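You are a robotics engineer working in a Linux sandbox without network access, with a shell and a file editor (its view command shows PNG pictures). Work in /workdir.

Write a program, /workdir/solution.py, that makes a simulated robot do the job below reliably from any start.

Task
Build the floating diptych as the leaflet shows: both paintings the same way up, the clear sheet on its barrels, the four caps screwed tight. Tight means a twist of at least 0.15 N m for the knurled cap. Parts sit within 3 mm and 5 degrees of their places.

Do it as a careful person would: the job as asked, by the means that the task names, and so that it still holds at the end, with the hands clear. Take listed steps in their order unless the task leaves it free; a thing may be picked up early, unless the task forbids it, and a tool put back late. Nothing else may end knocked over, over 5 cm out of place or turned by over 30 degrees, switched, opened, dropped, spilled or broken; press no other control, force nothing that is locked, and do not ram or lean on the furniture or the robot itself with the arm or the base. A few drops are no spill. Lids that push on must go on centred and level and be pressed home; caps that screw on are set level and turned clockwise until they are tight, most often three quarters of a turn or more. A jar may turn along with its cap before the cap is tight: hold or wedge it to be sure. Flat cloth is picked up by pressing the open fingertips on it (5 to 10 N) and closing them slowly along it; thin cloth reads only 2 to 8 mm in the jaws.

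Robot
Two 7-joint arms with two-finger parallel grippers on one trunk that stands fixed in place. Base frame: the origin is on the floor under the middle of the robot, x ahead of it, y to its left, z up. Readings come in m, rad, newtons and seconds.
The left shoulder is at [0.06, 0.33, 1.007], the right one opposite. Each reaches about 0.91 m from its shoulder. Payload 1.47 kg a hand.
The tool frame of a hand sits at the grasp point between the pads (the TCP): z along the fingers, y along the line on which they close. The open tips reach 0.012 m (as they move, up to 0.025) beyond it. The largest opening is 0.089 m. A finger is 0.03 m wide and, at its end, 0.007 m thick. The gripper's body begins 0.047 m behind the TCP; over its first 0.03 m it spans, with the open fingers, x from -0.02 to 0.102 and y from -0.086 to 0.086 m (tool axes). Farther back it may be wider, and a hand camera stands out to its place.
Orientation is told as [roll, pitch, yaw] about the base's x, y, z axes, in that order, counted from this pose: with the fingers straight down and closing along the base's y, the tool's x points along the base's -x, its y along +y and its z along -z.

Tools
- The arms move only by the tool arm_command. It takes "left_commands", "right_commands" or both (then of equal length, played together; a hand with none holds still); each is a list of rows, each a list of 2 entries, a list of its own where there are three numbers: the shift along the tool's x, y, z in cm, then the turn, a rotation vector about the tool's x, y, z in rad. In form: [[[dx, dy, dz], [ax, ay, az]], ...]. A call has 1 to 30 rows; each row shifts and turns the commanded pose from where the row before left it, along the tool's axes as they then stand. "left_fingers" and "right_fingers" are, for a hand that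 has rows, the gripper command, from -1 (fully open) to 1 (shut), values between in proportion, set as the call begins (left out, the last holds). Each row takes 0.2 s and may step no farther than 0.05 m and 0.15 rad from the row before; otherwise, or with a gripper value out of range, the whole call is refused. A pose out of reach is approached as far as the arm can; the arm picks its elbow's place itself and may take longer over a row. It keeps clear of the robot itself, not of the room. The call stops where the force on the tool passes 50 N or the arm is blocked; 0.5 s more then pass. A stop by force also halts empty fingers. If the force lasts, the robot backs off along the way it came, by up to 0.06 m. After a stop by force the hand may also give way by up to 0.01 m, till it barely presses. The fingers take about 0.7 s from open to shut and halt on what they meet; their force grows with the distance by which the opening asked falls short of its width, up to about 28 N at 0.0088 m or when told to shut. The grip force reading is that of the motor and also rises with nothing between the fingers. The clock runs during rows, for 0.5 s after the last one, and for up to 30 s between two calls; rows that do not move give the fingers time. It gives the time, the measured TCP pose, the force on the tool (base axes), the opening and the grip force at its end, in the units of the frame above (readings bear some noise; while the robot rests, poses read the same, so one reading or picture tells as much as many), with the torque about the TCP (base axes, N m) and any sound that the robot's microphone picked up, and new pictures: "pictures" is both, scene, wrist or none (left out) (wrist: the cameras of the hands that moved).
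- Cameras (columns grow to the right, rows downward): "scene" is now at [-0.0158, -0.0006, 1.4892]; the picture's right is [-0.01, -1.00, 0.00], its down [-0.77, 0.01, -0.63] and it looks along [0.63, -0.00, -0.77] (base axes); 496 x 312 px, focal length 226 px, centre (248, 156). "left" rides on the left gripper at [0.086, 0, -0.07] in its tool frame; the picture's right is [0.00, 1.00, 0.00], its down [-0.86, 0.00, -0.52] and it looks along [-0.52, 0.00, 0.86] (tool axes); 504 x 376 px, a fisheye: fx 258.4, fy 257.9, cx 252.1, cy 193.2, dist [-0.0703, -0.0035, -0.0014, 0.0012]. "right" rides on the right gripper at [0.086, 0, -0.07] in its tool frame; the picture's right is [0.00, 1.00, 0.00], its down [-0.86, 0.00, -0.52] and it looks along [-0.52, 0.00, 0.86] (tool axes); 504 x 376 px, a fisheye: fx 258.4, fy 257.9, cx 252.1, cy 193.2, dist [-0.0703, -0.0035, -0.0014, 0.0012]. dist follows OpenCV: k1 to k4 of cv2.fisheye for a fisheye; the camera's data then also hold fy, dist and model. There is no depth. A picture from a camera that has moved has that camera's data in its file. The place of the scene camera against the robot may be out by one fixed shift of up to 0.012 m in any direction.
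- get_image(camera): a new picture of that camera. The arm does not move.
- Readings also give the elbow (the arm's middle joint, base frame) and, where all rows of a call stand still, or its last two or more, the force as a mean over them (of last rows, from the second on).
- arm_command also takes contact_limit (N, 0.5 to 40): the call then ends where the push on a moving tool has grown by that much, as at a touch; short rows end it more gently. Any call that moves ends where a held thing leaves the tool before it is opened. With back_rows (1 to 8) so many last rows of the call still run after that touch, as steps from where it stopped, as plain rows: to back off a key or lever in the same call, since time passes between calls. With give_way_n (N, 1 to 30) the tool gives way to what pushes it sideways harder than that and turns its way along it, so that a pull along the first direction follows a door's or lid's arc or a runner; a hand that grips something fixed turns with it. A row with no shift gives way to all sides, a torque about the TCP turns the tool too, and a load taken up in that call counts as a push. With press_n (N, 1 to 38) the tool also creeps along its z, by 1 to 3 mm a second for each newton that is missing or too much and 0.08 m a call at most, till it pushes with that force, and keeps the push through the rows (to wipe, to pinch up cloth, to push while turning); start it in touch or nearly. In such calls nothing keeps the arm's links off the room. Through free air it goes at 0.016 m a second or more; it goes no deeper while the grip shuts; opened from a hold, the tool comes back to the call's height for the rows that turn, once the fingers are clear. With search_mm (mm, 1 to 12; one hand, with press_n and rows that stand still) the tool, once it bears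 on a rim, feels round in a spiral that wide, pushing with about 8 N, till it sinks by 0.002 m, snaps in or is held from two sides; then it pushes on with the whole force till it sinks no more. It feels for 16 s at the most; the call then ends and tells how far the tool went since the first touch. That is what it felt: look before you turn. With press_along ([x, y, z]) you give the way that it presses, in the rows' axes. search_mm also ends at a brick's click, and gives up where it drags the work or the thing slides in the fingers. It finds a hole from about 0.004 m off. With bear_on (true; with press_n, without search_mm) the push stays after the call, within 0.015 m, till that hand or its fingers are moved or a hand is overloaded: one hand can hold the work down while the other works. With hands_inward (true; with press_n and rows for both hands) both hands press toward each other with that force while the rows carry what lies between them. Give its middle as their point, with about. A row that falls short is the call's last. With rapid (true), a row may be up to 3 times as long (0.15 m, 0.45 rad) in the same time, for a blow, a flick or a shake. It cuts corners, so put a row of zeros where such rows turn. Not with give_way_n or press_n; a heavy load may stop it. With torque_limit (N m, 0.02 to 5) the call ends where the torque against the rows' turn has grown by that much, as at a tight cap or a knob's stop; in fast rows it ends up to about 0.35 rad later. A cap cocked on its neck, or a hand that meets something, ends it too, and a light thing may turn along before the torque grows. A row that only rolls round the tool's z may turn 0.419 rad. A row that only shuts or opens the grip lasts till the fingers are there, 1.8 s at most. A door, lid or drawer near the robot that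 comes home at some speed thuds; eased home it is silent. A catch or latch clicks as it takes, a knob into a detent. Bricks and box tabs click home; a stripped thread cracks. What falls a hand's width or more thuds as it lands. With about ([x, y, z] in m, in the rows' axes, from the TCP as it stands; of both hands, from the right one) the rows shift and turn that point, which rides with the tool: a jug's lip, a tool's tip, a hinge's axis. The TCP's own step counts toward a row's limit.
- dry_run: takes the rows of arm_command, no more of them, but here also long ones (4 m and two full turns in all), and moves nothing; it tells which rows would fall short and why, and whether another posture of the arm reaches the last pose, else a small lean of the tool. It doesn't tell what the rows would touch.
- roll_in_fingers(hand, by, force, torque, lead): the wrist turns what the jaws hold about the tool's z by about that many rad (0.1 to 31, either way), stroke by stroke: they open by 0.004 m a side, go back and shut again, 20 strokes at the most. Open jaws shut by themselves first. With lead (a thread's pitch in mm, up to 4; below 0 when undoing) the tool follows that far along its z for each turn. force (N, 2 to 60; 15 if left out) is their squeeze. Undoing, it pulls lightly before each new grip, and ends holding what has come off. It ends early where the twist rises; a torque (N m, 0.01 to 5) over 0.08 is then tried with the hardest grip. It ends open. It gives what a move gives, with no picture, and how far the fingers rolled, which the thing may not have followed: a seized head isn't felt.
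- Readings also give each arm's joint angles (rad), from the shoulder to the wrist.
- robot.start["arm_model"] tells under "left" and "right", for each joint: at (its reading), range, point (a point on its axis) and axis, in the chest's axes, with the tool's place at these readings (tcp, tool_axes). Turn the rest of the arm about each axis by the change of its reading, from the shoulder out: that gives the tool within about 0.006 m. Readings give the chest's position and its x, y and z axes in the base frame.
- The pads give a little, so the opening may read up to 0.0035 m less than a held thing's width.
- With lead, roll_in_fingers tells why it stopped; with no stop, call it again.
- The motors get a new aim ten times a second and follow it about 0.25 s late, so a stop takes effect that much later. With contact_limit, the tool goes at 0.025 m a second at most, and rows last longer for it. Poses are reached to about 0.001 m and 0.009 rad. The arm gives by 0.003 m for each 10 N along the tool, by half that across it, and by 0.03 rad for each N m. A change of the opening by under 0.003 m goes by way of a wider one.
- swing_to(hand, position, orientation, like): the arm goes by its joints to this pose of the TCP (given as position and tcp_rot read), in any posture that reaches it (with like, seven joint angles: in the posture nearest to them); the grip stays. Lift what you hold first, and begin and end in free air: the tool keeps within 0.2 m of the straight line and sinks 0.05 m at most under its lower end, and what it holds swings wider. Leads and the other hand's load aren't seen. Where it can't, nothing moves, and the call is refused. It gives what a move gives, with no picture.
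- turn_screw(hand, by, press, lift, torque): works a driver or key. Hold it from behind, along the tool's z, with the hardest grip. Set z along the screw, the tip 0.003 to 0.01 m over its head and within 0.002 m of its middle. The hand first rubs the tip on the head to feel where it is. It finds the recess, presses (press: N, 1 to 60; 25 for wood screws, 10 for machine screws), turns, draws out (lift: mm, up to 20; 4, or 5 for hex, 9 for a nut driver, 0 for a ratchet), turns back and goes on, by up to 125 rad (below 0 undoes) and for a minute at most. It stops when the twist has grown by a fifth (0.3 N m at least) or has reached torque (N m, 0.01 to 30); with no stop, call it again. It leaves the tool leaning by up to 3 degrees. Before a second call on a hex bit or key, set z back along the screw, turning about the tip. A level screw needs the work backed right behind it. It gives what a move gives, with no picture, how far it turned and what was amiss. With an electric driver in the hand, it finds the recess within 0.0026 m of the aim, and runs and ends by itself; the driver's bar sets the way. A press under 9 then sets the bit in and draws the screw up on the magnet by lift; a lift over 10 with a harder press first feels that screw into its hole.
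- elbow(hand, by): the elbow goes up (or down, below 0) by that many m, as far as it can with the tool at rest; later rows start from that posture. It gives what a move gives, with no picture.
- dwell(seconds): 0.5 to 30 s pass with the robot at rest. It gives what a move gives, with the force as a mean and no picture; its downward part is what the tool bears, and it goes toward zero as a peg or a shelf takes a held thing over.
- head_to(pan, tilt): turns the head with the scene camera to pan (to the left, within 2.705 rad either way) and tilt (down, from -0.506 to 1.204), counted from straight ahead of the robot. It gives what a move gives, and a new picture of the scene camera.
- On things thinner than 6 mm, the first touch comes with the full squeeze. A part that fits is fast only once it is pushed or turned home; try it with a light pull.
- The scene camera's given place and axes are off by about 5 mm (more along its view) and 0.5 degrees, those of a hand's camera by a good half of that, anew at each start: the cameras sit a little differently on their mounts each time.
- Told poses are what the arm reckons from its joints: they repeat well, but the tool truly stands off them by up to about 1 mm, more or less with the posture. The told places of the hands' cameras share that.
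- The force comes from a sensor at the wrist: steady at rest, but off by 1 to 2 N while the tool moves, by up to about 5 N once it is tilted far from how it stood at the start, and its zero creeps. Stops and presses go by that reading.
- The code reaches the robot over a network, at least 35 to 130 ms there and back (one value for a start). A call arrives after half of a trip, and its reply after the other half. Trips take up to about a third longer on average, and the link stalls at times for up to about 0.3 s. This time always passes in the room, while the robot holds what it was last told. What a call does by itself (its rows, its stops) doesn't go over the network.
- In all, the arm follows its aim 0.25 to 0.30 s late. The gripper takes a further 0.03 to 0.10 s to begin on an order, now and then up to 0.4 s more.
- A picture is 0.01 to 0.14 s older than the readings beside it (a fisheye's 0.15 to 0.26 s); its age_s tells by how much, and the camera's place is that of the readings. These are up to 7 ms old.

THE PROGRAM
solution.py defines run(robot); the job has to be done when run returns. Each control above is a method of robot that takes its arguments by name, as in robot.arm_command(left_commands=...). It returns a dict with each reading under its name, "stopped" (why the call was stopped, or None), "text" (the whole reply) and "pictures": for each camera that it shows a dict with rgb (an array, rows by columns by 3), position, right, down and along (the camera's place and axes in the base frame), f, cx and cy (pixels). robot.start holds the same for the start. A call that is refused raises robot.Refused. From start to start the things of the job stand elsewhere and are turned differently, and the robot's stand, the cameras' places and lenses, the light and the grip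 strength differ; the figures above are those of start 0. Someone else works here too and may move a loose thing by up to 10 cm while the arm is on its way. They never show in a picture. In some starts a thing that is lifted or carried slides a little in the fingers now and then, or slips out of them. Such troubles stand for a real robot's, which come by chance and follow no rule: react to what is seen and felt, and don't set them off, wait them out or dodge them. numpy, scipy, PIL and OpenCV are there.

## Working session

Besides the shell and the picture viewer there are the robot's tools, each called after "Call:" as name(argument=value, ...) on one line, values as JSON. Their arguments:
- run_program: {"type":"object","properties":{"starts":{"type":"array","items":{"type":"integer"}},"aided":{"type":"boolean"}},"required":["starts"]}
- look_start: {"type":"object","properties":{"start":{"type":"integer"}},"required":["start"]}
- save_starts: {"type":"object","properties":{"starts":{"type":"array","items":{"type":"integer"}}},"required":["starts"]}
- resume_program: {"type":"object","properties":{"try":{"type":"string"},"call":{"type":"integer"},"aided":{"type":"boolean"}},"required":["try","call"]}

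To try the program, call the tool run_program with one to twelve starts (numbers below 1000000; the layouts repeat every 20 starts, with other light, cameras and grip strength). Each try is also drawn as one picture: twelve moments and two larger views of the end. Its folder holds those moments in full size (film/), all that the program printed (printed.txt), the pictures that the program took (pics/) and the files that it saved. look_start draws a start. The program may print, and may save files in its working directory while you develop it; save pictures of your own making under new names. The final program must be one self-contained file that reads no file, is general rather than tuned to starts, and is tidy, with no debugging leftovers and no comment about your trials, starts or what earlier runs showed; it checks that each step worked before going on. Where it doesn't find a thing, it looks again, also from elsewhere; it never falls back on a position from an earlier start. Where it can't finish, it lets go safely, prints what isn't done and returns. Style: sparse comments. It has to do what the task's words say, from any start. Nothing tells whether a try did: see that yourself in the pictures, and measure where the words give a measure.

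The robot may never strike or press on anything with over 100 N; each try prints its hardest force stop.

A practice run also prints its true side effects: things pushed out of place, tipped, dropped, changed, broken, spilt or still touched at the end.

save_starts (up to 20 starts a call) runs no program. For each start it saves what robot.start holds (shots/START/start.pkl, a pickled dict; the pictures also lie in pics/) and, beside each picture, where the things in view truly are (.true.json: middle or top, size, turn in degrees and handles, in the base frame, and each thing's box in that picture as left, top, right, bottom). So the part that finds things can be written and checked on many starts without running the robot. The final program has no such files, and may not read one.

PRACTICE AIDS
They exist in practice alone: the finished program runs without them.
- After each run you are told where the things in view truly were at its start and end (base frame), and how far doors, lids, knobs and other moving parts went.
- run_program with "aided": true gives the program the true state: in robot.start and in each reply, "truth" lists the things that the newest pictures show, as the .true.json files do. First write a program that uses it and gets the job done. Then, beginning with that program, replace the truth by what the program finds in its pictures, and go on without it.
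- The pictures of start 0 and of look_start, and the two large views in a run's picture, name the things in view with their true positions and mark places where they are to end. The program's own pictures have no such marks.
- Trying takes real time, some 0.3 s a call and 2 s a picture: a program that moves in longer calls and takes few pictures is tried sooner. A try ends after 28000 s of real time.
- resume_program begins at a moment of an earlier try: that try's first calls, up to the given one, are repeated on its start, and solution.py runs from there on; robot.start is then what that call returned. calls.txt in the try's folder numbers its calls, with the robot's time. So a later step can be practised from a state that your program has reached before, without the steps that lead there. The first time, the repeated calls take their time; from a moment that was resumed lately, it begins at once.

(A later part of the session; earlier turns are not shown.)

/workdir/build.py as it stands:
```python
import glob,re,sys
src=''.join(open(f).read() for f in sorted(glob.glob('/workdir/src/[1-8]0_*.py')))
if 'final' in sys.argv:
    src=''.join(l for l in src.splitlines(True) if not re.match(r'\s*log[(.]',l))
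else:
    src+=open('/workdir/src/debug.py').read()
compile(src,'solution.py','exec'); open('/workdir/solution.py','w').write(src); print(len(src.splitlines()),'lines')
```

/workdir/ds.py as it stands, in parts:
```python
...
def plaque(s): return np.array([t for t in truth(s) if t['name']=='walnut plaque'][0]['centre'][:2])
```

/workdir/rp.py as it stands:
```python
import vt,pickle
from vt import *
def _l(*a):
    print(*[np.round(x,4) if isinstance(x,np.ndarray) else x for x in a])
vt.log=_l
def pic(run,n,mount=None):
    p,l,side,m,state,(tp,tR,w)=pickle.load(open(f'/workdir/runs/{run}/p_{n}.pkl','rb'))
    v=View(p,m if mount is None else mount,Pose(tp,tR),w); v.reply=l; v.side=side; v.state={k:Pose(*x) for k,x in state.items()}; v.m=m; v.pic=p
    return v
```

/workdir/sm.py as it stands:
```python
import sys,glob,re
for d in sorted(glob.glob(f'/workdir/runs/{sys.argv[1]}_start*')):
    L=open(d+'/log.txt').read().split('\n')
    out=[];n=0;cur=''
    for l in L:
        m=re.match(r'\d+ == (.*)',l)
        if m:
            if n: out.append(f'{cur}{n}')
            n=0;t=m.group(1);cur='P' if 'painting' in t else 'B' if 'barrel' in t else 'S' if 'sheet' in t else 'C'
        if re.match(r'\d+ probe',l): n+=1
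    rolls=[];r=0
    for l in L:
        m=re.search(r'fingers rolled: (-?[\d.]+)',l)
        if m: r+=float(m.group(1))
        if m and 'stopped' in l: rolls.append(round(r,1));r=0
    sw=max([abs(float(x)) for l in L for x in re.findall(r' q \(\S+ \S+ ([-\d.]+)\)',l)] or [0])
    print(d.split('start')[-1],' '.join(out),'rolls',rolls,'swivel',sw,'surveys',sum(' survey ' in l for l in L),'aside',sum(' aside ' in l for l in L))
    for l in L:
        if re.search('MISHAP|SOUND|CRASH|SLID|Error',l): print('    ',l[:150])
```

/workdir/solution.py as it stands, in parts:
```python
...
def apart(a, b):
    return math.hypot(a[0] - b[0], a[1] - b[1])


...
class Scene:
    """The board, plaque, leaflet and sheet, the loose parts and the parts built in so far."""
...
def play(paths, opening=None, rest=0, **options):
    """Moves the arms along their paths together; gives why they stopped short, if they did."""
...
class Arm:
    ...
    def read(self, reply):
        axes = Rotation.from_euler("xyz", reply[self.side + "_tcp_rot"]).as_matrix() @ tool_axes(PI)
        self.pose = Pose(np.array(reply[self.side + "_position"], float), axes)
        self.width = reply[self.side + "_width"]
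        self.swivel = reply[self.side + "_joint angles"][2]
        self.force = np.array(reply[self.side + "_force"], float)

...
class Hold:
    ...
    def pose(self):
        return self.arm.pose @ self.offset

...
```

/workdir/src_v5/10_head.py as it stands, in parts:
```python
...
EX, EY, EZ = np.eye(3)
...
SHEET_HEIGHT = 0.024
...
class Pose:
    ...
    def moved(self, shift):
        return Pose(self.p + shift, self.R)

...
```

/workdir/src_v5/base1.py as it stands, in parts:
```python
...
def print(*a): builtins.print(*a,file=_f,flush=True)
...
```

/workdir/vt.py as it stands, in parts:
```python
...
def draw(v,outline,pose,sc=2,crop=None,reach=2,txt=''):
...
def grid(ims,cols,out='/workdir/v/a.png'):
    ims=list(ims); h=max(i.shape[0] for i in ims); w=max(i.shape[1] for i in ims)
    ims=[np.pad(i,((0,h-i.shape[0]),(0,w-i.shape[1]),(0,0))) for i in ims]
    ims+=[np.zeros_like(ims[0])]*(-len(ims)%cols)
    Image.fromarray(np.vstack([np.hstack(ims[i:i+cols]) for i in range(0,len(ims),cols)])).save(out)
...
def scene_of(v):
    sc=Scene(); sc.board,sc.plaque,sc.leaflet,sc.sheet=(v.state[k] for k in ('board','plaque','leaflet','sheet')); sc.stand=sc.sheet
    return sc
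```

Call:
run_program(starts=[100,101,102,103,104,105,106,107,108,109])

```text
start 100: the program ran to its end; ended at 983 s after 352 calls; force stops 0; side effects: none; picture: runs/019_start100/film.png
truly, at the start (base frame, m): summer painting middle [0.487, 0.153, 0.756], turned -51.0 degrees; evening painting middle [0.675, -0.17, 0.756], turned -90.0 degrees; clear cover sheet middle [0.625, 0.32, 0.796], turned -90.0 degrees; spacer barrel middle [0.713, -0.491, 0.751], turned 164.0 degrees; spacer barrel middle [0.463, -0.055, 0.76], turned 145.0 degrees; spacer barrel middle [0.794, -0.33, 0.749], turned 93.0 degrees; spacer barrel middle [0.696, -0.325, 0.76], turned -179.0 degrees; knurled cap middle [0.497, -0.113, 0.756], turned -62.0 degrees; knurled cap middle [0.433, -0.22, 0.753], turned -61.0 degrees; knurled cap middle [0.497, -0.464, 0.747], turned 152.0 degrees; knurled cap middle [0.777, -0.256, 0.753], turned -141.0 degrees; blue work board middle [0.605, 0.02, 0.767], turned -90.0 degrees; walnut plaque middle [0.635, 0.02, 0.774], turned -90.0 degrees
truly, at the end (base frame, m): summer painting middle [0.633, 0.056, 0.77], turned -90.0 degrees; evening painting middle [0.633, -0.018, 0.77], turned -90.0 degrees; clear cover sheet middle [0.634, 0.019, 0.791], turned -90.0 degrees; spacer barrel middle [0.694, 0.109, 0.778], turned -166.0 degrees; spacer barrel middle [0.693, -0.071, 0.778], turned 116.0 degrees; spacer barrel middle [0.574, -0.071, 0.778], turned -78.0 degrees; knurled cap middle [0.694, 0.109, 0.8], turned -96.0 degrees; knurled cap middle [0.574, 0.109, 0.8], turned -29.0 degrees; knurled cap middle [0.574, -0.071, 0.8], turned -128.0 degrees
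The diptych is built.

start 101: the program ran to its end; ended at 982 s after 313 calls; force stops 0; side effects: none; picture: runs/019_start101/film.png
truly, at the start (base frame, m): summer painting middle [0.381, -0.274, 0.756], turned -52.0 degrees; evening painting middle [0.725, -0.136, 0.747], turned -53.0 degrees; clear cover sheet middle [0.525, 0.42, 0.796], turned -90.0 degrees; spacer barrel middle [0.621, -0.075, 0.76], turned 155.0 degrees; spacer barrel middle [0.648, 0.027, 0.76], turned 105.0 degrees; spacer barrel middle [0.657, -0.276, 0.76], turned 66.0 degrees; spacer barrel middle [0.54, -0.072, 0.76], turned 45.0 degrees; knurled cap middle [0.43, -0.375, 0.747], turned -83.0 degrees; knurled cap middle [0.426, 0.003, 0.756], turned -65.0 degrees; knurled cap middle [0.348, -0.091, 0.756], turned 50.0 degrees; knurled cap middle [0.601, -0.328, 0.753], turned -151.0 degrees; blue work board middle [0.505, 0.12, 0.767], turned -90.0 degrees; walnut plaque middle [0.535, 0.12, 0.774], turned -90.0 degrees; diptych leaflet middle [0.821, 0.159, 0.873], turned -99.0 degrees
truly, at the end (base frame, m): summer painting middle [0.531, 0.159, 0.77], turned -90.0 degrees; evening painting middle [0.531, 0.086, 0.77], turned -90.0 degrees; clear cover sheet middle [0.531, 0.121, 0.791], turned -90.0 degrees; spacer barrel middle [0.591, 0.213, 0.778], turned -172.0 degrees; spacer barrel middle [0.471, 0.033, 0.778], turned -16.0 degrees; spacer barrel middle [0.471, 0.213, 0.778], turned 114.0 degrees; spacer barrel middle [0.591, 0.033, 0.778], turned 45.0 degrees; knurled cap middle [0.591, 0.213, 0.8], turned -76.0 degrees; knurled cap middle [0.471, 0.212, 0.8], turned -50.0 degrees; knurled cap middle [0.592, 0.033, 0.8], turned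 3.0 degrees; knurled cap middle [0.472, 0.032, 0.8], turned -28.0 degrees
The diptych is built.

start 102: the program ran to its end; ended at 996 s after 389 calls; force stops 0; side effects: none; picture: runs/019_start102/film.png
truly, at the start (base frame, m): summer painting middle [0.474, -0.213, 0.756], turned -5.0 degrees; evening painting middle [0.751, -0.274, 0.753], turned -151.0 degrees; clear cover sheet middle [0.575, 0.32, 0.796], turned -90.0 degrees; spacer barrel middle [0.396, -0.326, 0.76], turned 96.0 degrees; spacer barrel middle [0.416, 0.001, 0.76], turned -155.0 degrees; spacer barrel middle [0.473, -0.046, 0.76], turned 137.0 degrees; spacer barrel middle [0.504, -0.358, 0.76], turned 64.0 degrees; knurled cap middle [0.665, -0.178, 0.756], turned -40.0 degrees; knurled cap middle [0.665, -0.416, 0.756], turned 62.0 degrees; knurled cap middle [0.672, -0.284, 0.756], turned 84.0 degrees; knurled cap middle [0.541, -0.401, 0.756], turned 145.0 degrees; blue work board middle [0.555, 0.02, 0.767], turned -90.0 degrees; walnut plaque middle [0.585, 0.02, 0.774], turned -90.0 degrees; diptych leaflet middle [0.868, 0.071, 0.873], turned -86.0 degrees
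truly, at the end (base frame, m): summer painting middle [0.587, 0.058, 0.77], turned -91.0 degrees; evening painting middle [0.585, -0.015, 0.77], turned -91.0 degrees; clear cover sheet middle [0.586, 0.022, 0.791], turned -91.0 degrees; spacer barrel middle [0.525, -0.068, 0.778], turned 141.0 degrees; spacer barrel middle [0.644, -0.069, 0.778], turned -142.0 degrees; spacer barrel middle [0.528, 0.113, 0.778], turned -178.0 degrees; spacer barrel middle [0.647, 0.111, 0.778], turned 107.0 degrees; knurled cap middle [0.525, -0.068, 0.8], turned -45.0 degrees; knurled cap middle [0.645, -0.07, 0.8], turned 162.0 degrees; knurled cap middle [0.528, 0.112, 0.8], turned 94.0 degrees; knurled cap middle [0.648, 0.11, 0.8], turned 155.0 degrees
The diptych is built.

start 103: the program ran to its end; ended at 706 s after 262 calls; force stops 0; side effects: none; picture: runs/019_start103/film.png
truly, at the start (base frame, m): summer painting middle [0.406, -0.201, 0.756], turned 139.0 degrees; evening painting middle [0.334, -0.008, 0.756], turned -131.0 degrees; clear cover sheet middle [0.475, 0.32, 0.796], turned -90.0 degrees; spacer barrel middle [0.439, -0.437, 0.749], turned -170.0 degrees; spacer barrel middle [0.295, -0.331, 0.76], turned -171.0 degrees; spacer barrel middle [0.301, -0.133, 0.76], turned -118.0 degrees; spacer barrel middle [0.526, -0.286, 0.76], turned 137.0 degrees; knurled cap middle [0.557, -0.226, 0.756], turned -15.0 degrees; knurled cap middle [0.282, -0.175, 0.752], turned -165.0 degrees; knurled cap middle [0.338, -0.427, 0.753], turned -76.0 degrees; knurled cap middle [0.309, -0.282, 0.756], turned 46.0 degrees; walnut plaque middle [0.485, 0.02, 0.774], turned -90.0 degrees; blue work board middle [0.455, 0.02, 0.767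], turned -90.0 degrees; diptych leaflet middle [0.74, 0.144, 0.873], turned -93.0 degrees
truly, at the end (base frame, m): summer painting middle [0.485, 0.058, 0.77], turned -92.0 degrees; evening painting middle [0.482, -0.015, 0.77], turned -92.0 degrees; clear cover sheet middle [0.483, 0.021, 0.791], turned -92.0 degrees; spacer barrel middle [0.419, -0.066, 0.778], turned -6.0 degrees; spacer barrel middle [0.428, 0.114, 0.778], turned -173.0 degrees; spacer barrel middle [0.54, -0.071, 0.778], turned -135.0 degrees; spacer barrel middle [0.547, 0.109, 0.778], turned -176.0 degrees; knurled cap middle [0.54, -0.071, 0.8], turned 18.0 degrees; knurled cap middle [0.282, -0.175, 0.752], turned -165.0 degrees; knurled cap middle [0.338, -0.427, 0.753], turned -76.0 degrees; knurled cap middle [0.547, 0.109, 0.8], turned 56.0 degrees
Not finished, stopped at a cap is not on its stud.

start 104: the program ran to its end; ended at 923 s after 317 calls; force stops 0; side effects: none; picture: runs/019_start104/film.png
truly, at the start (base frame, m): summer painting middle [0.353, -0.216, 0.756], turned 70.0 degrees; evening painting middle [0.691, -0.273, 0.753], turned 19.0 degrees; clear cover sheet middle [0.525, 0.32, 0.796], turned -90.0 degrees; spacer barrel middle [0.654, -0.171, 0.76], turned 18.0 degrees; spacer barrel middle [0.541, -0.203, 0.76], turned 144.0 degrees; spacer barrel middle [0.648, -0.415, 0.76], turned -41.0 degrees; spacer barrel middle [0.528, -0.313, 0.76], turned -106.0 degrees; knurled cap middle [0.368, -0.305, 0.756], turned -127.0 degrees; knurled cap middle [0.556, -0.259, 0.756], turned -157.0 degrees; knurled cap middle [0.564, -0.377, 0.756], turned -79.0 degrees; knurled cap middle [0.596, -0.133, 0.756], turned 128.0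 degrees; blue work board middle [0.505, 0.02, 0.767], turned -90.0 degrees; walnut plaque middle [0.535, 0.02, 0.774], turned -90.0 degrees
truly, at the end (base frame, m): summer painting middle [0.536, 0.057, 0.77], turned -91.0 degrees; evening painting middle [0.535, -0.016, 0.77], turned -91.0 degrees; clear cover sheet middle [0.536, 0.021, 0.791], turned -90.0 degrees; spacer barrel middle [0.474, -0.069, 0.778], turned -9.0 degrees; spacer barrel middle [0.595, 0.11, 0.778], turned -171.0 degrees; spacer barrel middle [0.475, 0.112, 0.778], turned 6.0 degrees; spacer barrel middle [0.594, -0.07, 0.778], turned -62.0 degrees; knurled cap middle [0.596, 0.11, 0.8], turned -114.0 degrees; knurled cap middle [0.594, -0.07, 0.8], turned -129.0 degrees; knurled cap middle [0.476, 0.111, 0.8], turned -38.0 degrees; knurled cap middle [0.474, -0.069, 0.8], turned 98.0 degrees
The diptych is built.

start 105: the program ran to its end; ended at 861 s after 306 calls; force stops 0; side effects: none; picture: runs/019_start105/film.png
truly, at the start (base frame, m): summer painting middle [0.242, -0.101, 0.756], turned -12.0 degrees; evening painting middle [0.395, -0.072, 0.756], turned 123.0 degrees; clear cover sheet middle [0.425, 0.42, 0.796], turned -90.0 degrees; spacer barrel middle [0.556, -0.207, 0.76], turned -95.0 degrees; spacer barrel middle [0.319, 0.139, 0.76], turned -91.0 degrees; spacer barrel middle [0.355, -0.364, 0.751], turned -95.0 degrees; spacer barrel middle [0.346, -0.213, 0.76], turned -66.0 degrees; knurled cap middle [0.44, -0.15, 0.756], turned -71.0 degrees; knurled cap middle [0.488, -0.297, 0.756], turned 86.0 degrees; knurled cap middle [0.233, -0.314, 0.753], turned -153.0 degrees; knurled cap middle [0.305, -0.115, 0.756],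 turned -168.0 degrees; walnut plaque middle [0.435, 0.12, 0.774], turned -90.0 degrees; blue work board middle [0.405, 0.12, 0.767], turned -90.0 degrees; diptych leaflet middle [0.687, 0.079, 0.873], turned -91.0 degrees
truly, at the end (base frame, m): summer painting middle [0.432, 0.157, 0.77], turned -89.0 degrees; evening painting middle [0.434, 0.083, 0.77], turned -89.0 degrees; clear cover sheet middle [0.434, 0.121, 0.791], turned -89.0 degrees; spacer barrel middle [0.375, 0.03, 0.778], turned -136.0 degrees; spacer barrel middle [0.372, 0.209, 0.778], turned -46.0 degrees; spacer barrel middle [0.492, 0.212, 0.778], turned -33.0 degrees; spacer barrel middle [0.495, 0.032, 0.778], turned -51.0 degrees; knurled cap middle [0.372, 0.21, 0.8], turned -60.0 degrees; knurled cap middle [0.495, 0.032, 0.8], turned 98.0 degrees; knurled cap middle [0.375, 0.03, 0.8], turned -155.0 degrees; knurled cap middle [0.492, 0.212, 0.8], turned -156.0 degrees
The diptych is built.

start 106: the program ran to its end; ended at 876 s after 312 calls; force stops 0; side effects: none; picture: runs/019_start106/film.png
truly, at the start (base frame, m): summer painting middle [0.536, -0.207, 0.756], turned 83.0 degrees; evening painting middle [0.309, 0.095, 0.756], turned 86.0 degrees; clear cover sheet middle [0.475, 0.42, 0.796], turned -90.0 degrees; spacer barrel middle [0.591, -0.051, 0.76], turned -117.0 degrees; spacer barrel middle [0.613, -0.212, 0.76], turned -163.0 degrees; spacer barrel middle [0.292, -0.194, 0.76], turned -94.0 degrees; spacer barrel middle [0.701, -0.126, 0.751], turned 179.0 degrees; knurled cap middle [0.377, 0.023, 0.756], turned 96.0 degrees; knurled cap middle [0.385, -0.378, 0.747], turned 178.0 degrees; knurled cap middle [0.329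, -0.156, 0.756], turned -179.0 degrees; knurled cap middle [0.323, -0.273, 0.756], turned -91.0 degrees; walnut plaque middle [0.485, 0.12, 0.774], turned -90.0 degrees; blue work board middle [0.455, 0.12, 0.767], turned -90.0 degrees
truly, at the end (base frame, m): summer painting middle [0.485, 0.154, 0.77], turned -90.0 degrees; evening painting middle [0.485, 0.081, 0.77], turned -89.0 degrees; clear cover sheet middle [0.486, 0.117, 0.791], turned -90.0 degrees; spacer barrel middle [0.546, 0.028, 0.778], turned -132.0 degrees; spacer barrel middle [0.425, 0.207, 0.778], turned -133.0 degrees; spacer barrel middle [0.544, 0.207, 0.778], turned -79.0 degrees; spacer barrel middle [0.426, 0.027, 0.778], turned -45.0 degrees; knurled cap middle [0.426, 0.027, 0.8], turned -57.0 degrees; knurled cap middle [0.546, 0.028, 0.8], turned -169.0 degrees; knurled cap middle [0.545, 0.208, 0.8], turned 179.0 degrees; knurled cap middle [0.425, 0.207, 0.8], turned -50.0 degrees
The diptych is built.

start 107: the program ran to its end; ended at 918 s after 311 calls; force stops 0; side effects: none; picture: runs/019_start107/film.png
truly, at the start (base frame, m): summer painting middle [0.402, -0.081, 0.756], turned 12.0 degrees; evening painting middle [0.61, -0.127, 0.753], turned 109.0 degrees; clear cover sheet middle [0.425, 0.42, 0.796], turned -90.0 degrees; spacer barrel middle [0.52, -0.288, 0.76], turned 152.0 degrees; spacer barrel middle [0.244, -0.135, 0.76], turned -147.0 degrees; spacer barrel middle [0.303, 0.104, 0.76], turned -130.0 degrees; spacer barrel middle [0.448, -0.279, 0.76], turned -84.0 degrees; knurled cap middle [0.407, -0.211, 0.756], turned -79.0 degrees; knurled cap middle [0.226, -0.058, 0.747], turned -50.0 degrees; knurled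 cap middle [0.317, -0.24, 0.756], turned 124.0 degrees; knurled cap middle [0.568, -0.278, 0.756], turned -29.0 degrees; walnut plaque middle [0.435, 0.12, 0.774], turned -90.0 degrees; blue work board middle [0.405, 0.12, 0.767], turned -90.0 degrees; diptych leaflet middle [0.713, 0.193, 0.873], turned -86.0 degrees
truly, at the end (base frame, m): summer painting middle [0.435, 0.157, 0.77], turned -90.0 degrees; evening painting middle [0.435, 0.083, 0.77], turned -90.0 degrees; clear cover sheet middle [0.434, 0.121, 0.791], turned -90.0 degrees; spacer barrel middle [0.495, 0.031, 0.778], turned -148.0 degrees; spacer barrel middle [0.375, 0.21, 0.778], turned -148.0 degrees; spacer barrel middle [0.494, 0.211, 0.778], turned -161.0 degrees; spacer barrel middle [0.375, 0.03, 0.778], turned -24.0 degrees; knurled cap middle [0.495, 0.21, 0.8], turned -82.0 degrees; knurled cap middle [0.495, 0.03, 0.8], turned -23.0 degrees; knurled cap middle [0.375, 0.21, 0.8], turned 179.0 degrees; knurled cap middle [0.375, 0.03, 0.8], turned -6.0 degrees
The diptych is built.

start 108: the program ran to its end; ended at 879 s after 308 calls; force stops 0; side effects: none; picture: runs/019_start108/film.png
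truly, at the start (base frame, m): summer painting middle [0.353, -0.147, 0.756], turned 47.0 degrees; evening painting middle [0.593, -0.332, 0.754], turned 56.0 degrees; clear cover sheet middle [0.425, 0.37, 0.796], turned -90.0 degrees; spacer barrel middle [0.444, -0.091, 0.76], turned 142.0 degrees; spacer barrel middle [0.716, -0.157, 0.751], turned -72.0 degrees; spacer barrel middle [0.55, -0.126, 0.76], turned 128.0 degrees; spacer barrel middle [0.548, -0.252, 0.76], turned 142.0 degrees; knurled cap middle [0.473, -0.259, 0.756], turned 170.0 degrees; knurled cap middle [0.365, -0.356, 0.756], turned 66.0 degrees; knurled cap middle [0.247, -0.285, 0.756], turned 64.0 degrees; knurled cap middle [0.436, -0.402, 0.747], turned -18.0 degrees; walnut plaque middle [0.435, 0.07, 0.774], turned -90.0 degrees; blue work board middle [0.405, 0.07, 0.767], turned -90.0 degrees; diptych leaflet middle [0.676, 0.125, 0.873], turned -90.0 degrees
truly, at the end (base frame, m): summer painting middle [0.435, 0.106, 0.77], turned -92.0 degrees; evening painting middle [0.433, 0.033, 0.77], turned -91.0 degrees; clear cover sheet middle [0.434, 0.07, 0.791], turned -91.0 degrees; spacer barrel middle [0.496, 0.159, 0.778], turned 134.0 degrees; spacer barrel middle [0.377, 0.161, 0.778], turned 59.0 degrees; spacer barrel middle [0.373, -0.019, 0.778], turned -67.0 degrees; spacer barrel middle [0.491, -0.022, 0.778], turned -175.0 degrees; knurled cap middle [0.376, 0.161, 0.8], turned -137.0 degrees; knurled cap middle [0.372, -0.019, 0.8], turned 62.0 degrees; knurled cap middle [0.496, 0.158, 0.8], turned 7.0 degrees
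The diptych is built.

start 109: the program ran to its end; ended at 931 s after 326 calls; force stops 0; side effects: none; picture: runs/019_start109/film.png
truly, at the start (base frame, m): summer painting middle [0.375, -0.054, 0.756], turned -83.0 degrees; evening painting middle [0.46, -0.404, 0.756], turned 146.0 degrees; clear cover sheet middle [0.525, 0.27, 0.796], turned -90.0 degrees; spacer barrel middle [0.382, -0.119, 0.76], turned -71.0 degrees; spacer barrel middle [0.357, -0.364, 0.76], turned -7.0 degrees; spacer barrel middle [0.353, -0.451, 0.76], turned 89.0 degrees; spacer barrel middle [0.624, -0.264, 0.76], turned -158.0 degrees; knurled cap middle [0.677, -0.348, 0.753], turned -109.0 degrees; knurled cap middle [0.631, -0.479, 0.752], turned -19.0 degrees; knurled cap middle [0.36, -0.402, 0.756], turned -81.0 degrees; knurled cap middle [0.548, -0.361, 0.756], turned 28.0 degrees; walnut plaque middle [0.535, -0.03, 0.774], turned -90.0 degrees; blue work board middle [0.505, -0.03, 0.767], turned -90.0 degrees; diptych leaflet middle [0.786, -0.056, 0.873], turned -90.0 degrees
truly, at the end (base frame, m): summer painting middle [0.535, 0.008, 0.77], turned -91.0 degrees; evening painting middle [0.534, -0.066, 0.77], turned -91.0 degrees; clear cover sheet middle [0.534, -0.029, 0.791], turned -91.0 degrees; spacer barrel middle [0.596, 0.061, 0.778], turned -86.0 degrees; spacer barrel middle [0.472, -0.119, 0.778], turned 103.0 degrees; spacer barrel middle [0.592, -0.12, 0.778], turned 160.0 degrees; spacer barrel middle [0.476, 0.062, 0.778], turned -66.0 degrees; knurled cap middle [0.475, 0.062, 0.8], turned -70.0 degrees; knurled cap middle [0.473, -0.118, 0.8], turned -113.0 degrees; knurled cap middle [0.593, -0.12, 0.8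], turned -75.0 degrees; knurled cap middle [0.595, 0.06, 0.8], turned 36.0 degrees
The diptych is built.
```

```bash
cd /workdir; python sm.py 019 | cut -c1-250; grep -v "   move" runs/019_start103/log.txt | tail -32 | cut -c1-220
```

```text
100 P1 P1 B1 B1 B1 B10 S1 C1 C1 C1 C1 rolls [19.4, 3.0, 19.4, 0.0, 19.5, 3.0, 19.5, 2.5] swivel 0.62 surveys 1 aside 4
101 P2 P1 B1 B2 B9 B3 S1 C1 C1 C1 C1 rolls [19.0, 3.0, 19.1, 0.0, 19.1, 0.9, 19.0, 7.1, 1.0] swivel 0.7 surveys 1 aside 1
     57 MISHAP setting the summer painting the fingers missed the summer
102 P1 P2 B2 B6 B1 B2 S1 C1 C1 C6 C1 rolls [18.9, 0.0, 19.1, 0.0, 19.1, 0.8, 19.0, 0.0] swivel 0.59 surveys 2 aside 1
     69 MISHAP setting the summer painting stopped in row 12 (right hand): the held thing left the tool; the commanded pose is now the measured one
     165 MISHAP setting a barrel the barrel slipped out
     218 MISHAP setting a barrel the barrel slipped out
     271 MISHAP setting a cap the fingers missed the cap
103 P1 P1 B2 B2 B2 B3 S1 C1 C1 rolls [19.1, 1.1, 19.1, 15.2, 9.7] swivel 0.68 surveys 1 aside 1
104 P2 P3 B3 B2 B2 B17 S1 C1 C1 C1 C1 rolls [19.2, 0.0, 18.9, 0.0, 18.9, 0.6, 18.9, 12.1] swivel 0.62 surveys 1 aside 0
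105 P7 P2 B1 B4 B2 B3 S1 C1 C1 C1 C1 rolls [19.1, 0.4, 19.0, 0.0, 18.9, 0.0, 18.9, 0.4] swivel 1.59 surveys 1 aside 1
106 P1 P5 B4 B1 B2 B1 S1 C1 C1 C1 C3 rolls [19.0, 0.0, 19.7, 0.0, 19.1, 0.0, 18.9, 0.0] swivel 0.69 surveys 2 aside 0
     54 MISHAP setting the summer painting the fingers met something on the way down
107 P3 P4 B1 B2 B2 B2 S1 C1 C6 C1 C2 rolls [19.5, 0.9, 19.1, 1.6, 20.3, 0.6, 19.2, 0.0] swivel 1.29 surveys 2 aside 0
108 P1 P3 B2 B2 B1 B1 S1 C1 C1 C1 C1 rolls [19.1, 0.0, 19.1, 2.9, 19.1, 0.0, 18.8, 0.4] swivel 1.42 surveys 1 aside 0
     65 SLID
     97 MISHAP setting a barrel the fingers missed the barrel
     274 MISHAP setting a cap stopped in row 10 (right hand): the held thing left the tool; the commanded pose is now the measured one
109 P1 P1 B1 B5 B1 B2 S1 C1 C1 C1 C1 rolls [19.1, 1.0, 19.0, 6.2, 19.4, 0.0, 19.4, 0.3] swivel 0.62 surveys 1 aside 2
230 == setting a cap
230 plan cap C [0.5574 -0.2262 0.7560] right 0.02 True lean/twist ([0.0000 0.0000 -0.0000] -0.7211) 0.042
232    pic 57 right
232 examine cap ((C 0.96 0 0.78 31) (W 0.38 0 0.33 13) (W 0.59 0 0.57 23) (W 0.61 0 0.6 24) (W 0.58 0 0.57 23) (W 0.57 0 0.57 23) (W 0.56 0 0.55 22) (W 0.57 0 0.55 22) (W 0.46 0 0.4 16) (W 0.41 0 0.35 14) (W 0.33 0 0.28 
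232   is cap [0.5573 -0.2269 0.7560] 0.02 0
236    pic 58 right
236 grip rest [0.1933 -0.0905 0.0002] 0.92 22 0.0252
239    pic 59 right
239 grip air [-0.0470 0.1888 -0.0013] 1 24 | [0.0256 0.1880 -0.0831] [-0.0000 -0.0020 -0.0000] 1 24
239 plaque [-0.5631 0.6907 -0.0002] 0.0072 1 115
239 stud [0.7777 0.3377 -0.0000] 0.96 23
242 stud tip 4.192
243 probe [0.0000 0.0000] [-0.3565 -0.2287 -0.4083]
246    pic 60 right
246 plaque [0.0229 0.2792 -0.0000] 0.0055 0.94 93
246 seated? cap [0.4201 -0.1635 -0.0000] [0.0000 0.0000 -0.0000] 0.9 36
246 == tightening a cap
248    pic 61 right
248 plaque [-0.1944 -0.1997 -0.0001] 0.0062 1 133
248 cap [0.6903 -0.0182 -0.0001] 0.82 33
251 roll right [0.5450 -0.0716 0.8236] 520.2 (fingers rolled: 14.992 strokes: 6)
252 roll right [0.5455 -0.0710 0.8230] 553 (fingers rolled: 4.067 strokes: 4 stopped: the twist at the wrist rose to the torque asked for)
253 roll right [0.5423 -0.0721 0.8233] 611.9 (fingers rolled: 14.992 strokes: 6)
254 roll right [0.5422 -0.0717 0.8240] 631.8 (fingers rolled: 0.175 strokes: 2 stopped: the twist at the wrist rose to the torque asked for)
255 roll right [0.5398 -0.0714 0.8240] 693.6 (fingers rolled: 9.669 strokes: 8 stopped: the twist at the wrist rose to the torque asked for)
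258    pic 62 right
258 plaque [-0.3 41.0 0.0] -0.0456 0.68 50
258 seated? cap [0.0000 0.0000 0.0000] [0.0000 0.0000 0.0000] 0 0
260    pic 63 right
260 plaque [1.0681 -0.0581 -0.0004] -0.0408 0.75 68
260 seated? cap [-0.0248 0.0214 0.0000] [-0.0000 -0.0000 0.0000] 0 0
262 end cpu 10
```

```bash
cd /workdir && cat rolls.py; python rolls.py 014 | cut -c1-200; grep -h " roll " runs/019_start10[1349]/log.txt | cut -c1-150; cat > t57.py <<'EOF'
from rp import *
ims=[]
for n in (61,62,63):
    v=pic('019_start103',n); sc=scene_of(v)
    ims.append(draw(v,sheet_outline,sc.plaque.moved(EZ*SHEET_HEIGHT),1,txt=str(n)))
grid(ims,3)
EOF
python t57.py
```

```text
import glob,re,sys
for d in sorted(sum((glob.glob(f'runs/{r}_*') for r in sys.argv[1:]),[])):
    seqs=[]
    for l in open(d+'/log.txt'):
        if '== tightening' in l: seqs.append([])
        m=re.search(r'roll (\w)\w+ .*fingers rolled: (-?[\d.]+) strokes: (\d+)(.*)',l)
        if m: seqs[-1].append('%.1f/%s%s'%(float(m[2]),m[3],'T' if 'torque asked' in m[4] else '?'+m[4][9:70] if 'stopped' in m[4] else ''))
    if seqs: print(d[5:],' | '.join(' '.join(s) for s in seqs))
014_start41 15.0/6 4.1/4T 0.0/2T | 15.0/6 4.1/4T 0.0/2T | 15.0/6 4.1/5T 3.6/5T 2.8/4T 0.0/2T | 15.0/6 4.4/5T 0.0/2T
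014_start59 15.0/6 3.9/4T 0.0/2T | 15.0/6 4.1/5T 0.0/2T | 15.0/6 4.1/5T 0.0/2T | 15.0/6 4.0/4T 0.0/2T
014_start60 15.0/6 4.3/4T 0.0/2T | 15.0/6 6.8/6T 0.0/2T | 15.0/6 4.1/4T 0.4/2T 0.8/2T 0.0/2T | 15.0/6 4.1/4T 9.5/9T 0.0/2T
014_start63 15.0/6 4.3/5T 0.0/2T | 15.0/6 4.2/5T 2.9/5T 0.0/2T | 15.0/6 9.1/8T 4.3/6T 0.0/2T | 15.0/6 4.2/4T 0.0/2T
214 roll left [0.5939 0.2123 0.8235] 397.6 (fingers rolled: 14.992 strokes: 6)
215 roll left [0.5927 0.2121 0.8233] 430.4 (fingers rolled: 4.049 strokes: 4 stopped: the twist at the wrist rose to the torque asked for)
216 roll left [0.5927 0.2126 0.8232] 465 (fingers rolled: 3.019 strokes: 5 stopped: the twist at the wrist rose to the torque asked for)
241 roll right [0.5941 0.0316 0.8243] 550.4 (fingers rolled: 14.992 strokes: 6)
242 roll right [0.5942 0.0315 0.8239] 583.2 (fingers rolled: 4.102 strokes: 4 stopped: the twist at the wrist rose to the torque asked for)
243 roll right [0.5942 0.0315 0.8239] 595.1 (fingers rolled: 0.017 strokes: 2 stopped: the twist at the wrist rose to the torque asked for)
267 roll right [0.4723 0.2118 0.8234] 676 (fingers rolled: 14.992 strokes: 6)
268 roll right [0.4722 0.2118 0.8232] 708.7 (fingers rolled: 4.102 strokes: 4 stopped: the twist at the wrist rose to the torque asked for)
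269 roll right [0.4718 0.2116 0.8222] 724 (fingers rolled: 0.942 strokes: 2 stopped: the twist at the wrist rose to the torque asked for)
304 roll right [0.4732 0.0322 0.8230] 826.9 (fingers rolled: 14.992 strokes: 6)
305 roll right [0.4727 0.0322 0.8225] 859.9 (fingers rolled: 4.049 strokes: 4 stopped: the twist at the wrist rose to the torque asked for)
306 roll right [0.4726 0.0320 0.8227] 931.4 (fingers rolled: 6.964 strokes: 9)
307 roll right [0.4723 0.0322 0.8227] 943.4 (fingers rolled: 0.175 strokes: 2 stopped: the twist at the wrist rose to the torque asked for)
308 roll right [0.4722 0.0327 0.8228] 974 (fingers rolled: 1.03 strokes: 4 stopped: the twist at the wrist rose to the torque asked for)
225 roll right [0.5455 0.1101 0.8243] 388.5 (fingers rolled: 14.992 strokes: 6)
226 roll right [0.5453 0.1098 0.8241] 422.5 (fingers rolled: 4.119 strokes: 4 stopped: the twist at the wrist rose to the torque asked for)
227 roll right [0.5453 0.1107 0.8236] 439.3 (fingers rolled: 1.134 strokes: 2 stopped: the twist at the wrist rose to the torque asked for)
251 roll right [0.5450 -0.0716 0.8236] 520.2 (fingers rolled: 14.992 strokes: 6)
252 roll right [0.5455 -0.0710 0.8230] 553 (fingers rolled: 4.067 strokes: 4 stopped: the twist at the wrist rose to the torque asked for)
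253 roll right [0.5423 -0.0721 0.8233] 611.9 (fingers rolled: 14.992 strokes: 6)
254 roll right [0.5422 -0.0717 0.8240] 631.8 (fingers rolled: 0.175 strokes: 2 stopped: the twist at the wrist rose to the torque asked for)
255 roll right [0.5398 -0.0714 0.8240] 693.6 (fingers rolled: 9.669 strokes: 8 stopped: the twist at the wrist rose to the torque asked for)
230 roll right [0.5958 0.1094 0.8226] 407.9 (fingers rolled: 14.992 strokes: 6)
231 roll right [0.5960 0.1104 0.8218] 441.4 (fingers rolled: 4.241 strokes: 4 stopped: the twist at the wrist rose to the torque asked for)
232 roll right [0.5958 0.1101 0.8220] 453.1 (fingers rolled: 0.017 strokes: 2 stopped: the twist at the wrist rose to the torque asked for)
256 roll right [0.5957 -0.0704 0.8231] 534.1 (fingers rolled: 14.992 strokes: 6)
257 roll right [0.5953 -0.0701 0.8224] 566.7 (fingers rolled: 3.892 strokes: 4 stopped: the twist at the wrist rose to the torque asked for)
258 roll right [0.5955 -0.0701 0.8224] 578.1 (fingers rolled: 0.017 strokes: 2 stopped: the twist at the wrist rose to the torque asked for)
282 roll right [0.4758 0.1107 0.8216] 661.1 (fingers rolled: 14.992 strokes: 6)
283 roll right [0.4758 0.1109 0.8213] 703.5 (fingers rolled: 3.892 strokes: 5 stopped: the twist at the wrist rose to the torque asked for)
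284 roll right [0.4759 0.1109 0.8212] 718.1 (fingers rolled: 0.576 strokes: 2 stopped: the twist at the wrist rose to the torque asked for)
310 roll right [0.4752 -0.0688 0.8231] 799.7 (fingers rolled: 14.992 strokes: 6)
311 roll right [0.4749 -0.0689 0.8219] 844.7 (fingers rolled: 3.944 strokes: 5 stopped: the twist at the wrist rose to the torque asked for)
312 roll right [0.4730 -0.0695 0.8207] 915 (fingers rolled: 12.095 strokes: 8 stopped: the twist at the wrist rose to the torque asked for)
215 roll right [0.5949 0.0600 0.8229] 385.5 (fingers rolled: 14.992 strokes: 6)
216 roll right [0.5953 0.0597 0.8220] 428.6 (fingers rolled: 4.119 strokes: 5 stopped: the twist at the wrist rose to the torque asked for)
217 roll right [0.5953 0.0601 0.8218] 450.7 (fingers rolled: 1.03 strokes: 4 stopped: the twist at the wrist rose to the torque asked for)
241 roll right [0.5961 -0.1197 0.8226] 534.6 (fingers rolled: 14.992 strokes: 6)
242 roll right [0.5961 -0.1196 0.8218] 566.7 (fingers rolled: 4.049 strokes: 4 stopped: the twist at the wrist rose to the torque asked for)
243 roll right [0.5954 -0.1199 0.8225] 613.4 (fingers rolled: 6.161 strokes: 6 stopped: the twist at the wrist rose to the torque asked for)
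280 roll right [0.4754 0.0611 0.8223] 717.5 (fingers rolled: 14.992 strokes: 6)
281 roll right [0.4747 0.0610 0.8220] 761 (fingers rolled: 4.363 strokes: 5 stopped: the twist at the wrist rose to the torque asked for)
282 roll right [0.4749 0.0610 0.8220] 772.9 (fingers rolled: 0.017 strokes: 2 stopped: the twist at the wrist rose to the torque asked for)
319 roll right [0.4722 -0.1186 0.8221] 876.1 (fingers rolled: 14.992 strokes: 6)
320 roll right [0.4720 -0.1188 0.8217] 910 (fingers rolled: 4.398 strokes: 4 stopped: the twist at the wrist rose to the torque asked for)
321 roll right [0.4719 -0.1187 0.8213] 923.4 (fingers rolled: 0.262 strokes: 2 stopped: the twist at the wrist rose to the torque asked for)
```

View /workdir/v/a.png

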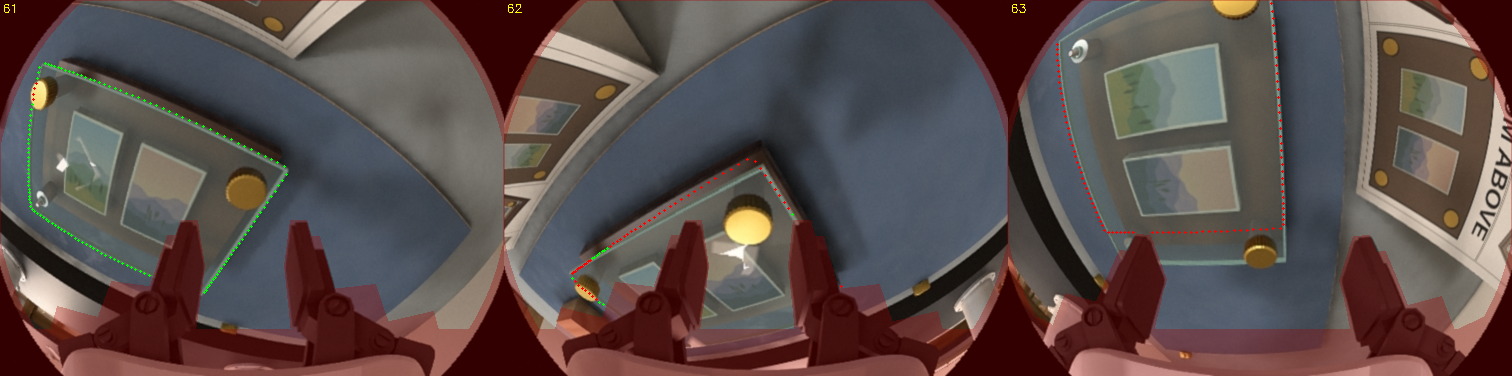

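View /workdir/runs/019_start103/film.png

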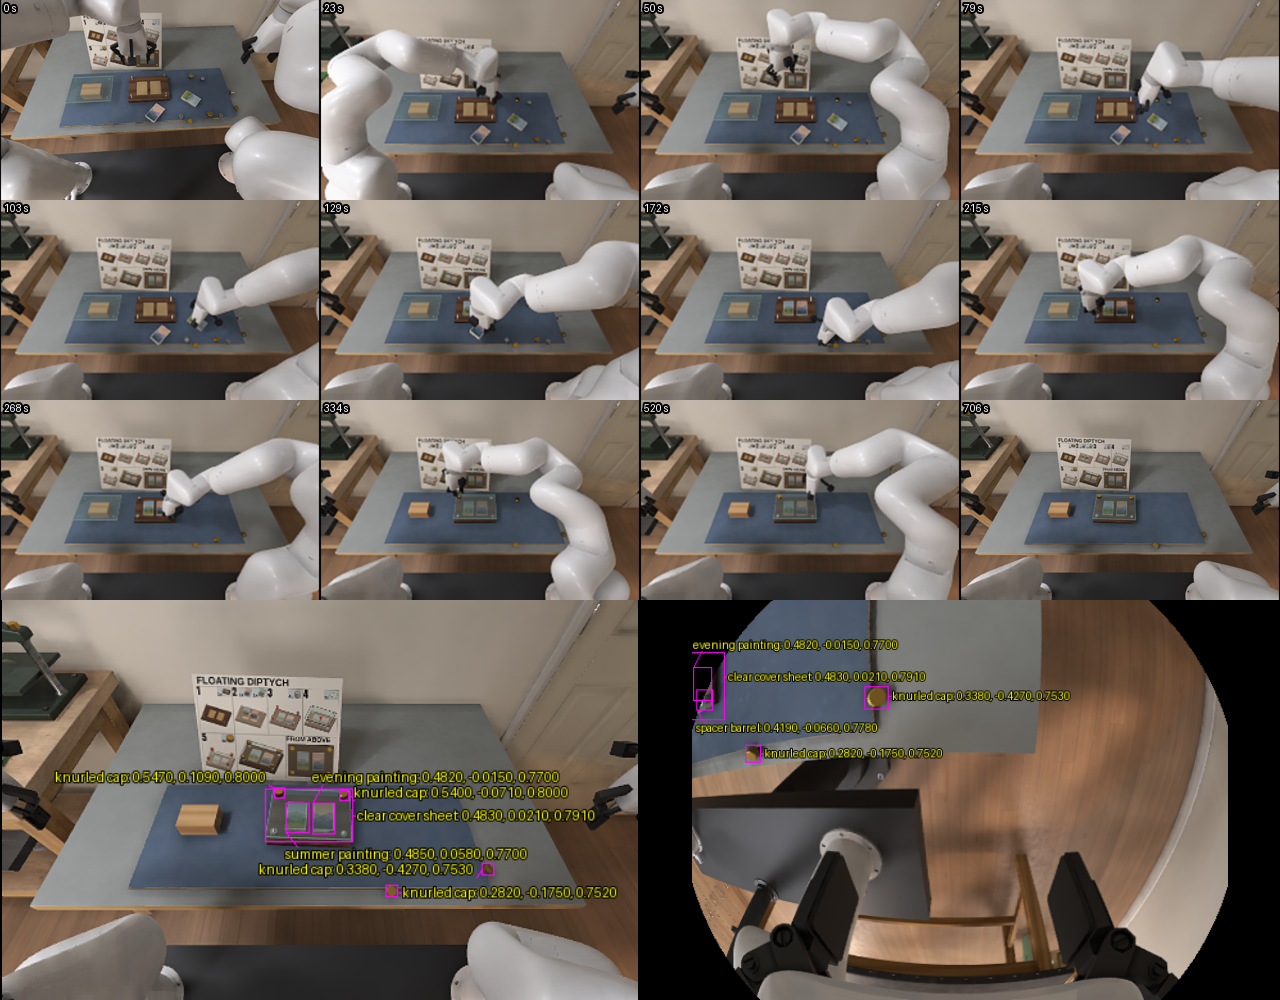

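```bash
cd /workdir && cat > x4.py <<'EOF'


def _run(robot):
    arm = Arm(robot, "right", Scene())
    def turn(angle, **k):
        r = robot.arm_command(right_commands=[[[0, 0, 0], [0, 0, angle]], [[0, 0, 0], [0, 0, 0]], [[0, 0, 0], [0, 0, 0]]], **k)
        arm.read(r)
        print("%.3f" % arm.pose.yaw, "%.3f" % r["right_ft_torque"][2], np.round(arm.force, 1), round(arm.width, 4), r["stopped"] or "", end=" | ")
        return r
    turn(0.0)
    play({arm: []}, 0.0, rest=5)
    turn(0.0)
    print("\nundo")
    for _ in range(14):
        turn(-0.015)
    print("\ntighten")
    for _ in range(26):
        turn(0.02)
    play({arm: []}, 0.04, rest=4)
EOF
python build.py && cat x4.py >> solution.py; sed -n 250,254p runs/019_start103/calls.txt
```

```text
1908 lines
250 469.5 s arm_command
251 520.2 s roll_in_fingers
252 553.0 s roll_in_fingers
253 611.9 s roll_in_fingers
254 631.8 s roll_in_fingers
```

Call:
resume_program(try="runs/019_start103", call=252)

```text
start 103: the program ran to its end; ended at 607 s after 44 calls; force stops 0; side effects: none; picture: runs/020_start103/film.png
truly, at the start (base frame, m): summer painting middle [0.406, -0.201, 0.756], turned 139.0 degrees; evening painting middle [0.334, -0.008, 0.756], turned -131.0 degrees; clear cover sheet middle [0.475, 0.32, 0.796], turned -90.0 degrees; spacer barrel middle [0.439, -0.437, 0.749], turned -170.0 degrees; spacer barrel middle [0.295, -0.331, 0.76], turned -171.0 degrees; spacer barrel middle [0.301, -0.133, 0.76], turned -118.0 degrees; spacer barrel middle [0.526, -0.286, 0.76], turned 137.0 degrees; knurled cap middle [0.557, -0.226, 0.756], turned -15.0 degrees; knurled cap middle [0.282, -0.175, 0.752], turned -165.0 degrees; knurled cap middle [0.338,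 -0.427, 0.753], turned -76.0 degrees; knurled cap middle [0.309, -0.282, 0.756], turned 46.0 degrees; walnut plaque middle [0.485, 0.02, 0.774], turned -90.0 degrees; blue work board middle [0.455, 0.02, 0.767], turned -90.0 degrees; diptych leaflet middle [0.74, 0.144, 0.873], turned -93.0 degrees
truly, at the end (base frame, m): summer painting middle [0.486, 0.056, 0.77], turned -90.0 degrees; evening painting middle [0.485, -0.017, 0.77], turned -90.0 degrees; clear cover sheet middle [0.485, 0.019, 0.791], turned -90.0 degrees; spacer barrel middle [0.424, -0.071, 0.778], turned -3.0 degrees; spacer barrel middle [0.425, 0.11, 0.778], turned -171.0 degrees; spacer barrel middle [0.545, -0.07, 0.778], turned -132.0 degrees; spacer barrel middle [0.545, 0.109, 0.778], turned -174.0 degrees; knurled cap middle [0.545, -0.071, 0.8], turned 26.0 degrees; knurled cap middle [0.282, -0.175, 0.752], turned -165.0 degrees; knurled cap middle [0.338, -0.427, 0.753], turned -76.0 degrees; knurled cap middle [0.545, 0.109, 0.8], turned 58.0 degrees; walnut plaque middle [0.485, 0.02, 0.774], turned -90.0 degrees; blue work board middle [0.455, 0.02, 0.767], turned -90.0 degrees; diptych leaflet middle [0.74, 0.144, 0.873], turned -93.0 degrees
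-0.194 -0.010 [-0.7  0.2  0. ] 0.0393  | -0.194 -0.020 [-0.4  0.4  0.1] 0.0252  | 
undo
-0.180 -0.050 [-0.3  0.3  0. ] 0.0252  | -0.164 -0.080 [-0.5  0.1 -0.1] 0.0252  | -0.150 -0.190 [-0.4  0.2  0. ] 0.0252  | -0.137 -0.130 [0.2 0.6 0.1] 0.0252  | -0.120 -0.070 [-0.4 -0.2  0.1] 0.0252  | -0.107 -0.100 [-0.4 -0.2 -0.2] 0.0252  | -0.093 -0.150 [ 0.1  0.  -0.2] 0.0252  | -0.075 -0.140 [-0.3  0.5  0. ] 0.0252  | -0.062 -0.180 [-0.8 -0.2  0.1] 0.0252  | -0.047 -0.100 [-0.4  0.  -0.1] 0.0252  | -0.032 -0.100 [-0.6 -0.1 -0.1] 0.0252  | -0.018 -0.150 [-0.5  0.1 -0.1] 0.0252  | -0.004 -0.170 [ 0.  -0.1  0.3] 0.0252  | 0.011 -0.080 [-0.5  0.6  0.1] 0.0249  | 
tighten
0.005 0.060 [-0.7  0.1  0.1] 0.0252  | -0.019 0.060 [ 0.  -0.2 -0.1] 0.0252  | -0.035 0.100 [-0.4  0.3  0.1] 0.0252  | -0.062 0.040 [-0.5 -0.6 -0.1] 0.0252  | -0.077 0.100 [-0.7  0.  -0.1] 0.0252  | -0.102 0.120 [-0.5 -0.1  0. ] 0.0252  | -0.116 0.110 [-0.2  0.2 -0.1] 0.0252  | -0.138 0.090 [-0.1 -0.1 -0.4] 0.0252  | -0.159 0.140 [-0.3 -0.2  0. ] 0.0252  | -0.178 0.140 [-0.2  0.1 -0.2] 0.0252  | -0.196 0.100 [ 0.1  0.  -0.4] 0.0252  | -0.215 0.150 [-0.4  0.  -0.4] 0.0252  | -0.239 0.090 [-0.4 -0.1 -0.2] 0.0252  | -0.259 0.130 [-0.1 -0.1  0. ] 0.0252  | -0.276 0.170 [-0.2  0.  -0.1] 0.0249  | -0.300 0.090 [ 0.2  0.4 -0.1] 0.0249  | -0.313 0.150 [ 0.  -0.1  0.2] 0.0252  | -0.336 0.100 [ 0.1  0.4 -0.3] 0.0252  | -0.356 0.130 [-0.5  0.   0.3] 0.0252  | -0.381 0.160 [-0.4 -0.3 -0.1] 0.0252  | -0.397 0.180 [-0.2  0.2  0.1] 0.0252  | -0.416 0.110 [-0.5  0.   0. ] 0.0252  | -0.440 0.100 [-0.1  0.3 -0.1] 0.0252  | -0.458 0.140 [-0.7 -0.1 -0.1] 0.0252  | -0.482 0.130 [-0.3  0.5 -0.2] 0.0252  | -0.498 0.120 [-0.2  0.8 -0.3] 0.0252  |
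```

```bash
cd /workdir && cat > x4.py <<'EOF'


def _run(robot):
    arm = Arm(robot, "right", Scene())
    def state():
        r = robot.get_image(camera="right")
        t = min((t for t in r["truth"] if "cap" in t["name"]), key=lambda t: apart(t["centre"], arm.pose.p))
        s = [t["yaw"] for t in r["truth"] if "sheet" in t["name"]]
        return t, s
    def turn(angle, n=1, **k):
        r = robot.arm_command(right_commands=[[[0, 0, 0], [0, 0, angle / n]]] * n + [[[0, 0, 0], [0, 0, 0]]] * 2, **k)
        arm.read(r)
        more = [robot.dwell(seconds=0.5)["right_ft_torque"][2] for _ in range(3)]
        t, s = state()
        print("tool %.0f" % math.degrees(arm.pose.yaw), "cap", t["yaw"], "sheet", s, "T", r["right_ft_torque"][2], more, round(arm.width, 4), r["right_grasp_force"], r["stopped"] or "")
    print(state(), arm.pose.p)
    turn(0.0)
    play({arm: []}, 0.0, rest=5)
    turn(0.0)
    for _ in range(5):
        turn(0.1, 3)
    for _ in range(5):
        turn(-0.1, 3)
    play({arm: []}, 0.04, rest=4)
    turn(0.0)
EOF
python build.py && cat x4.py >> solution.py
```

```text
1908 lines
```

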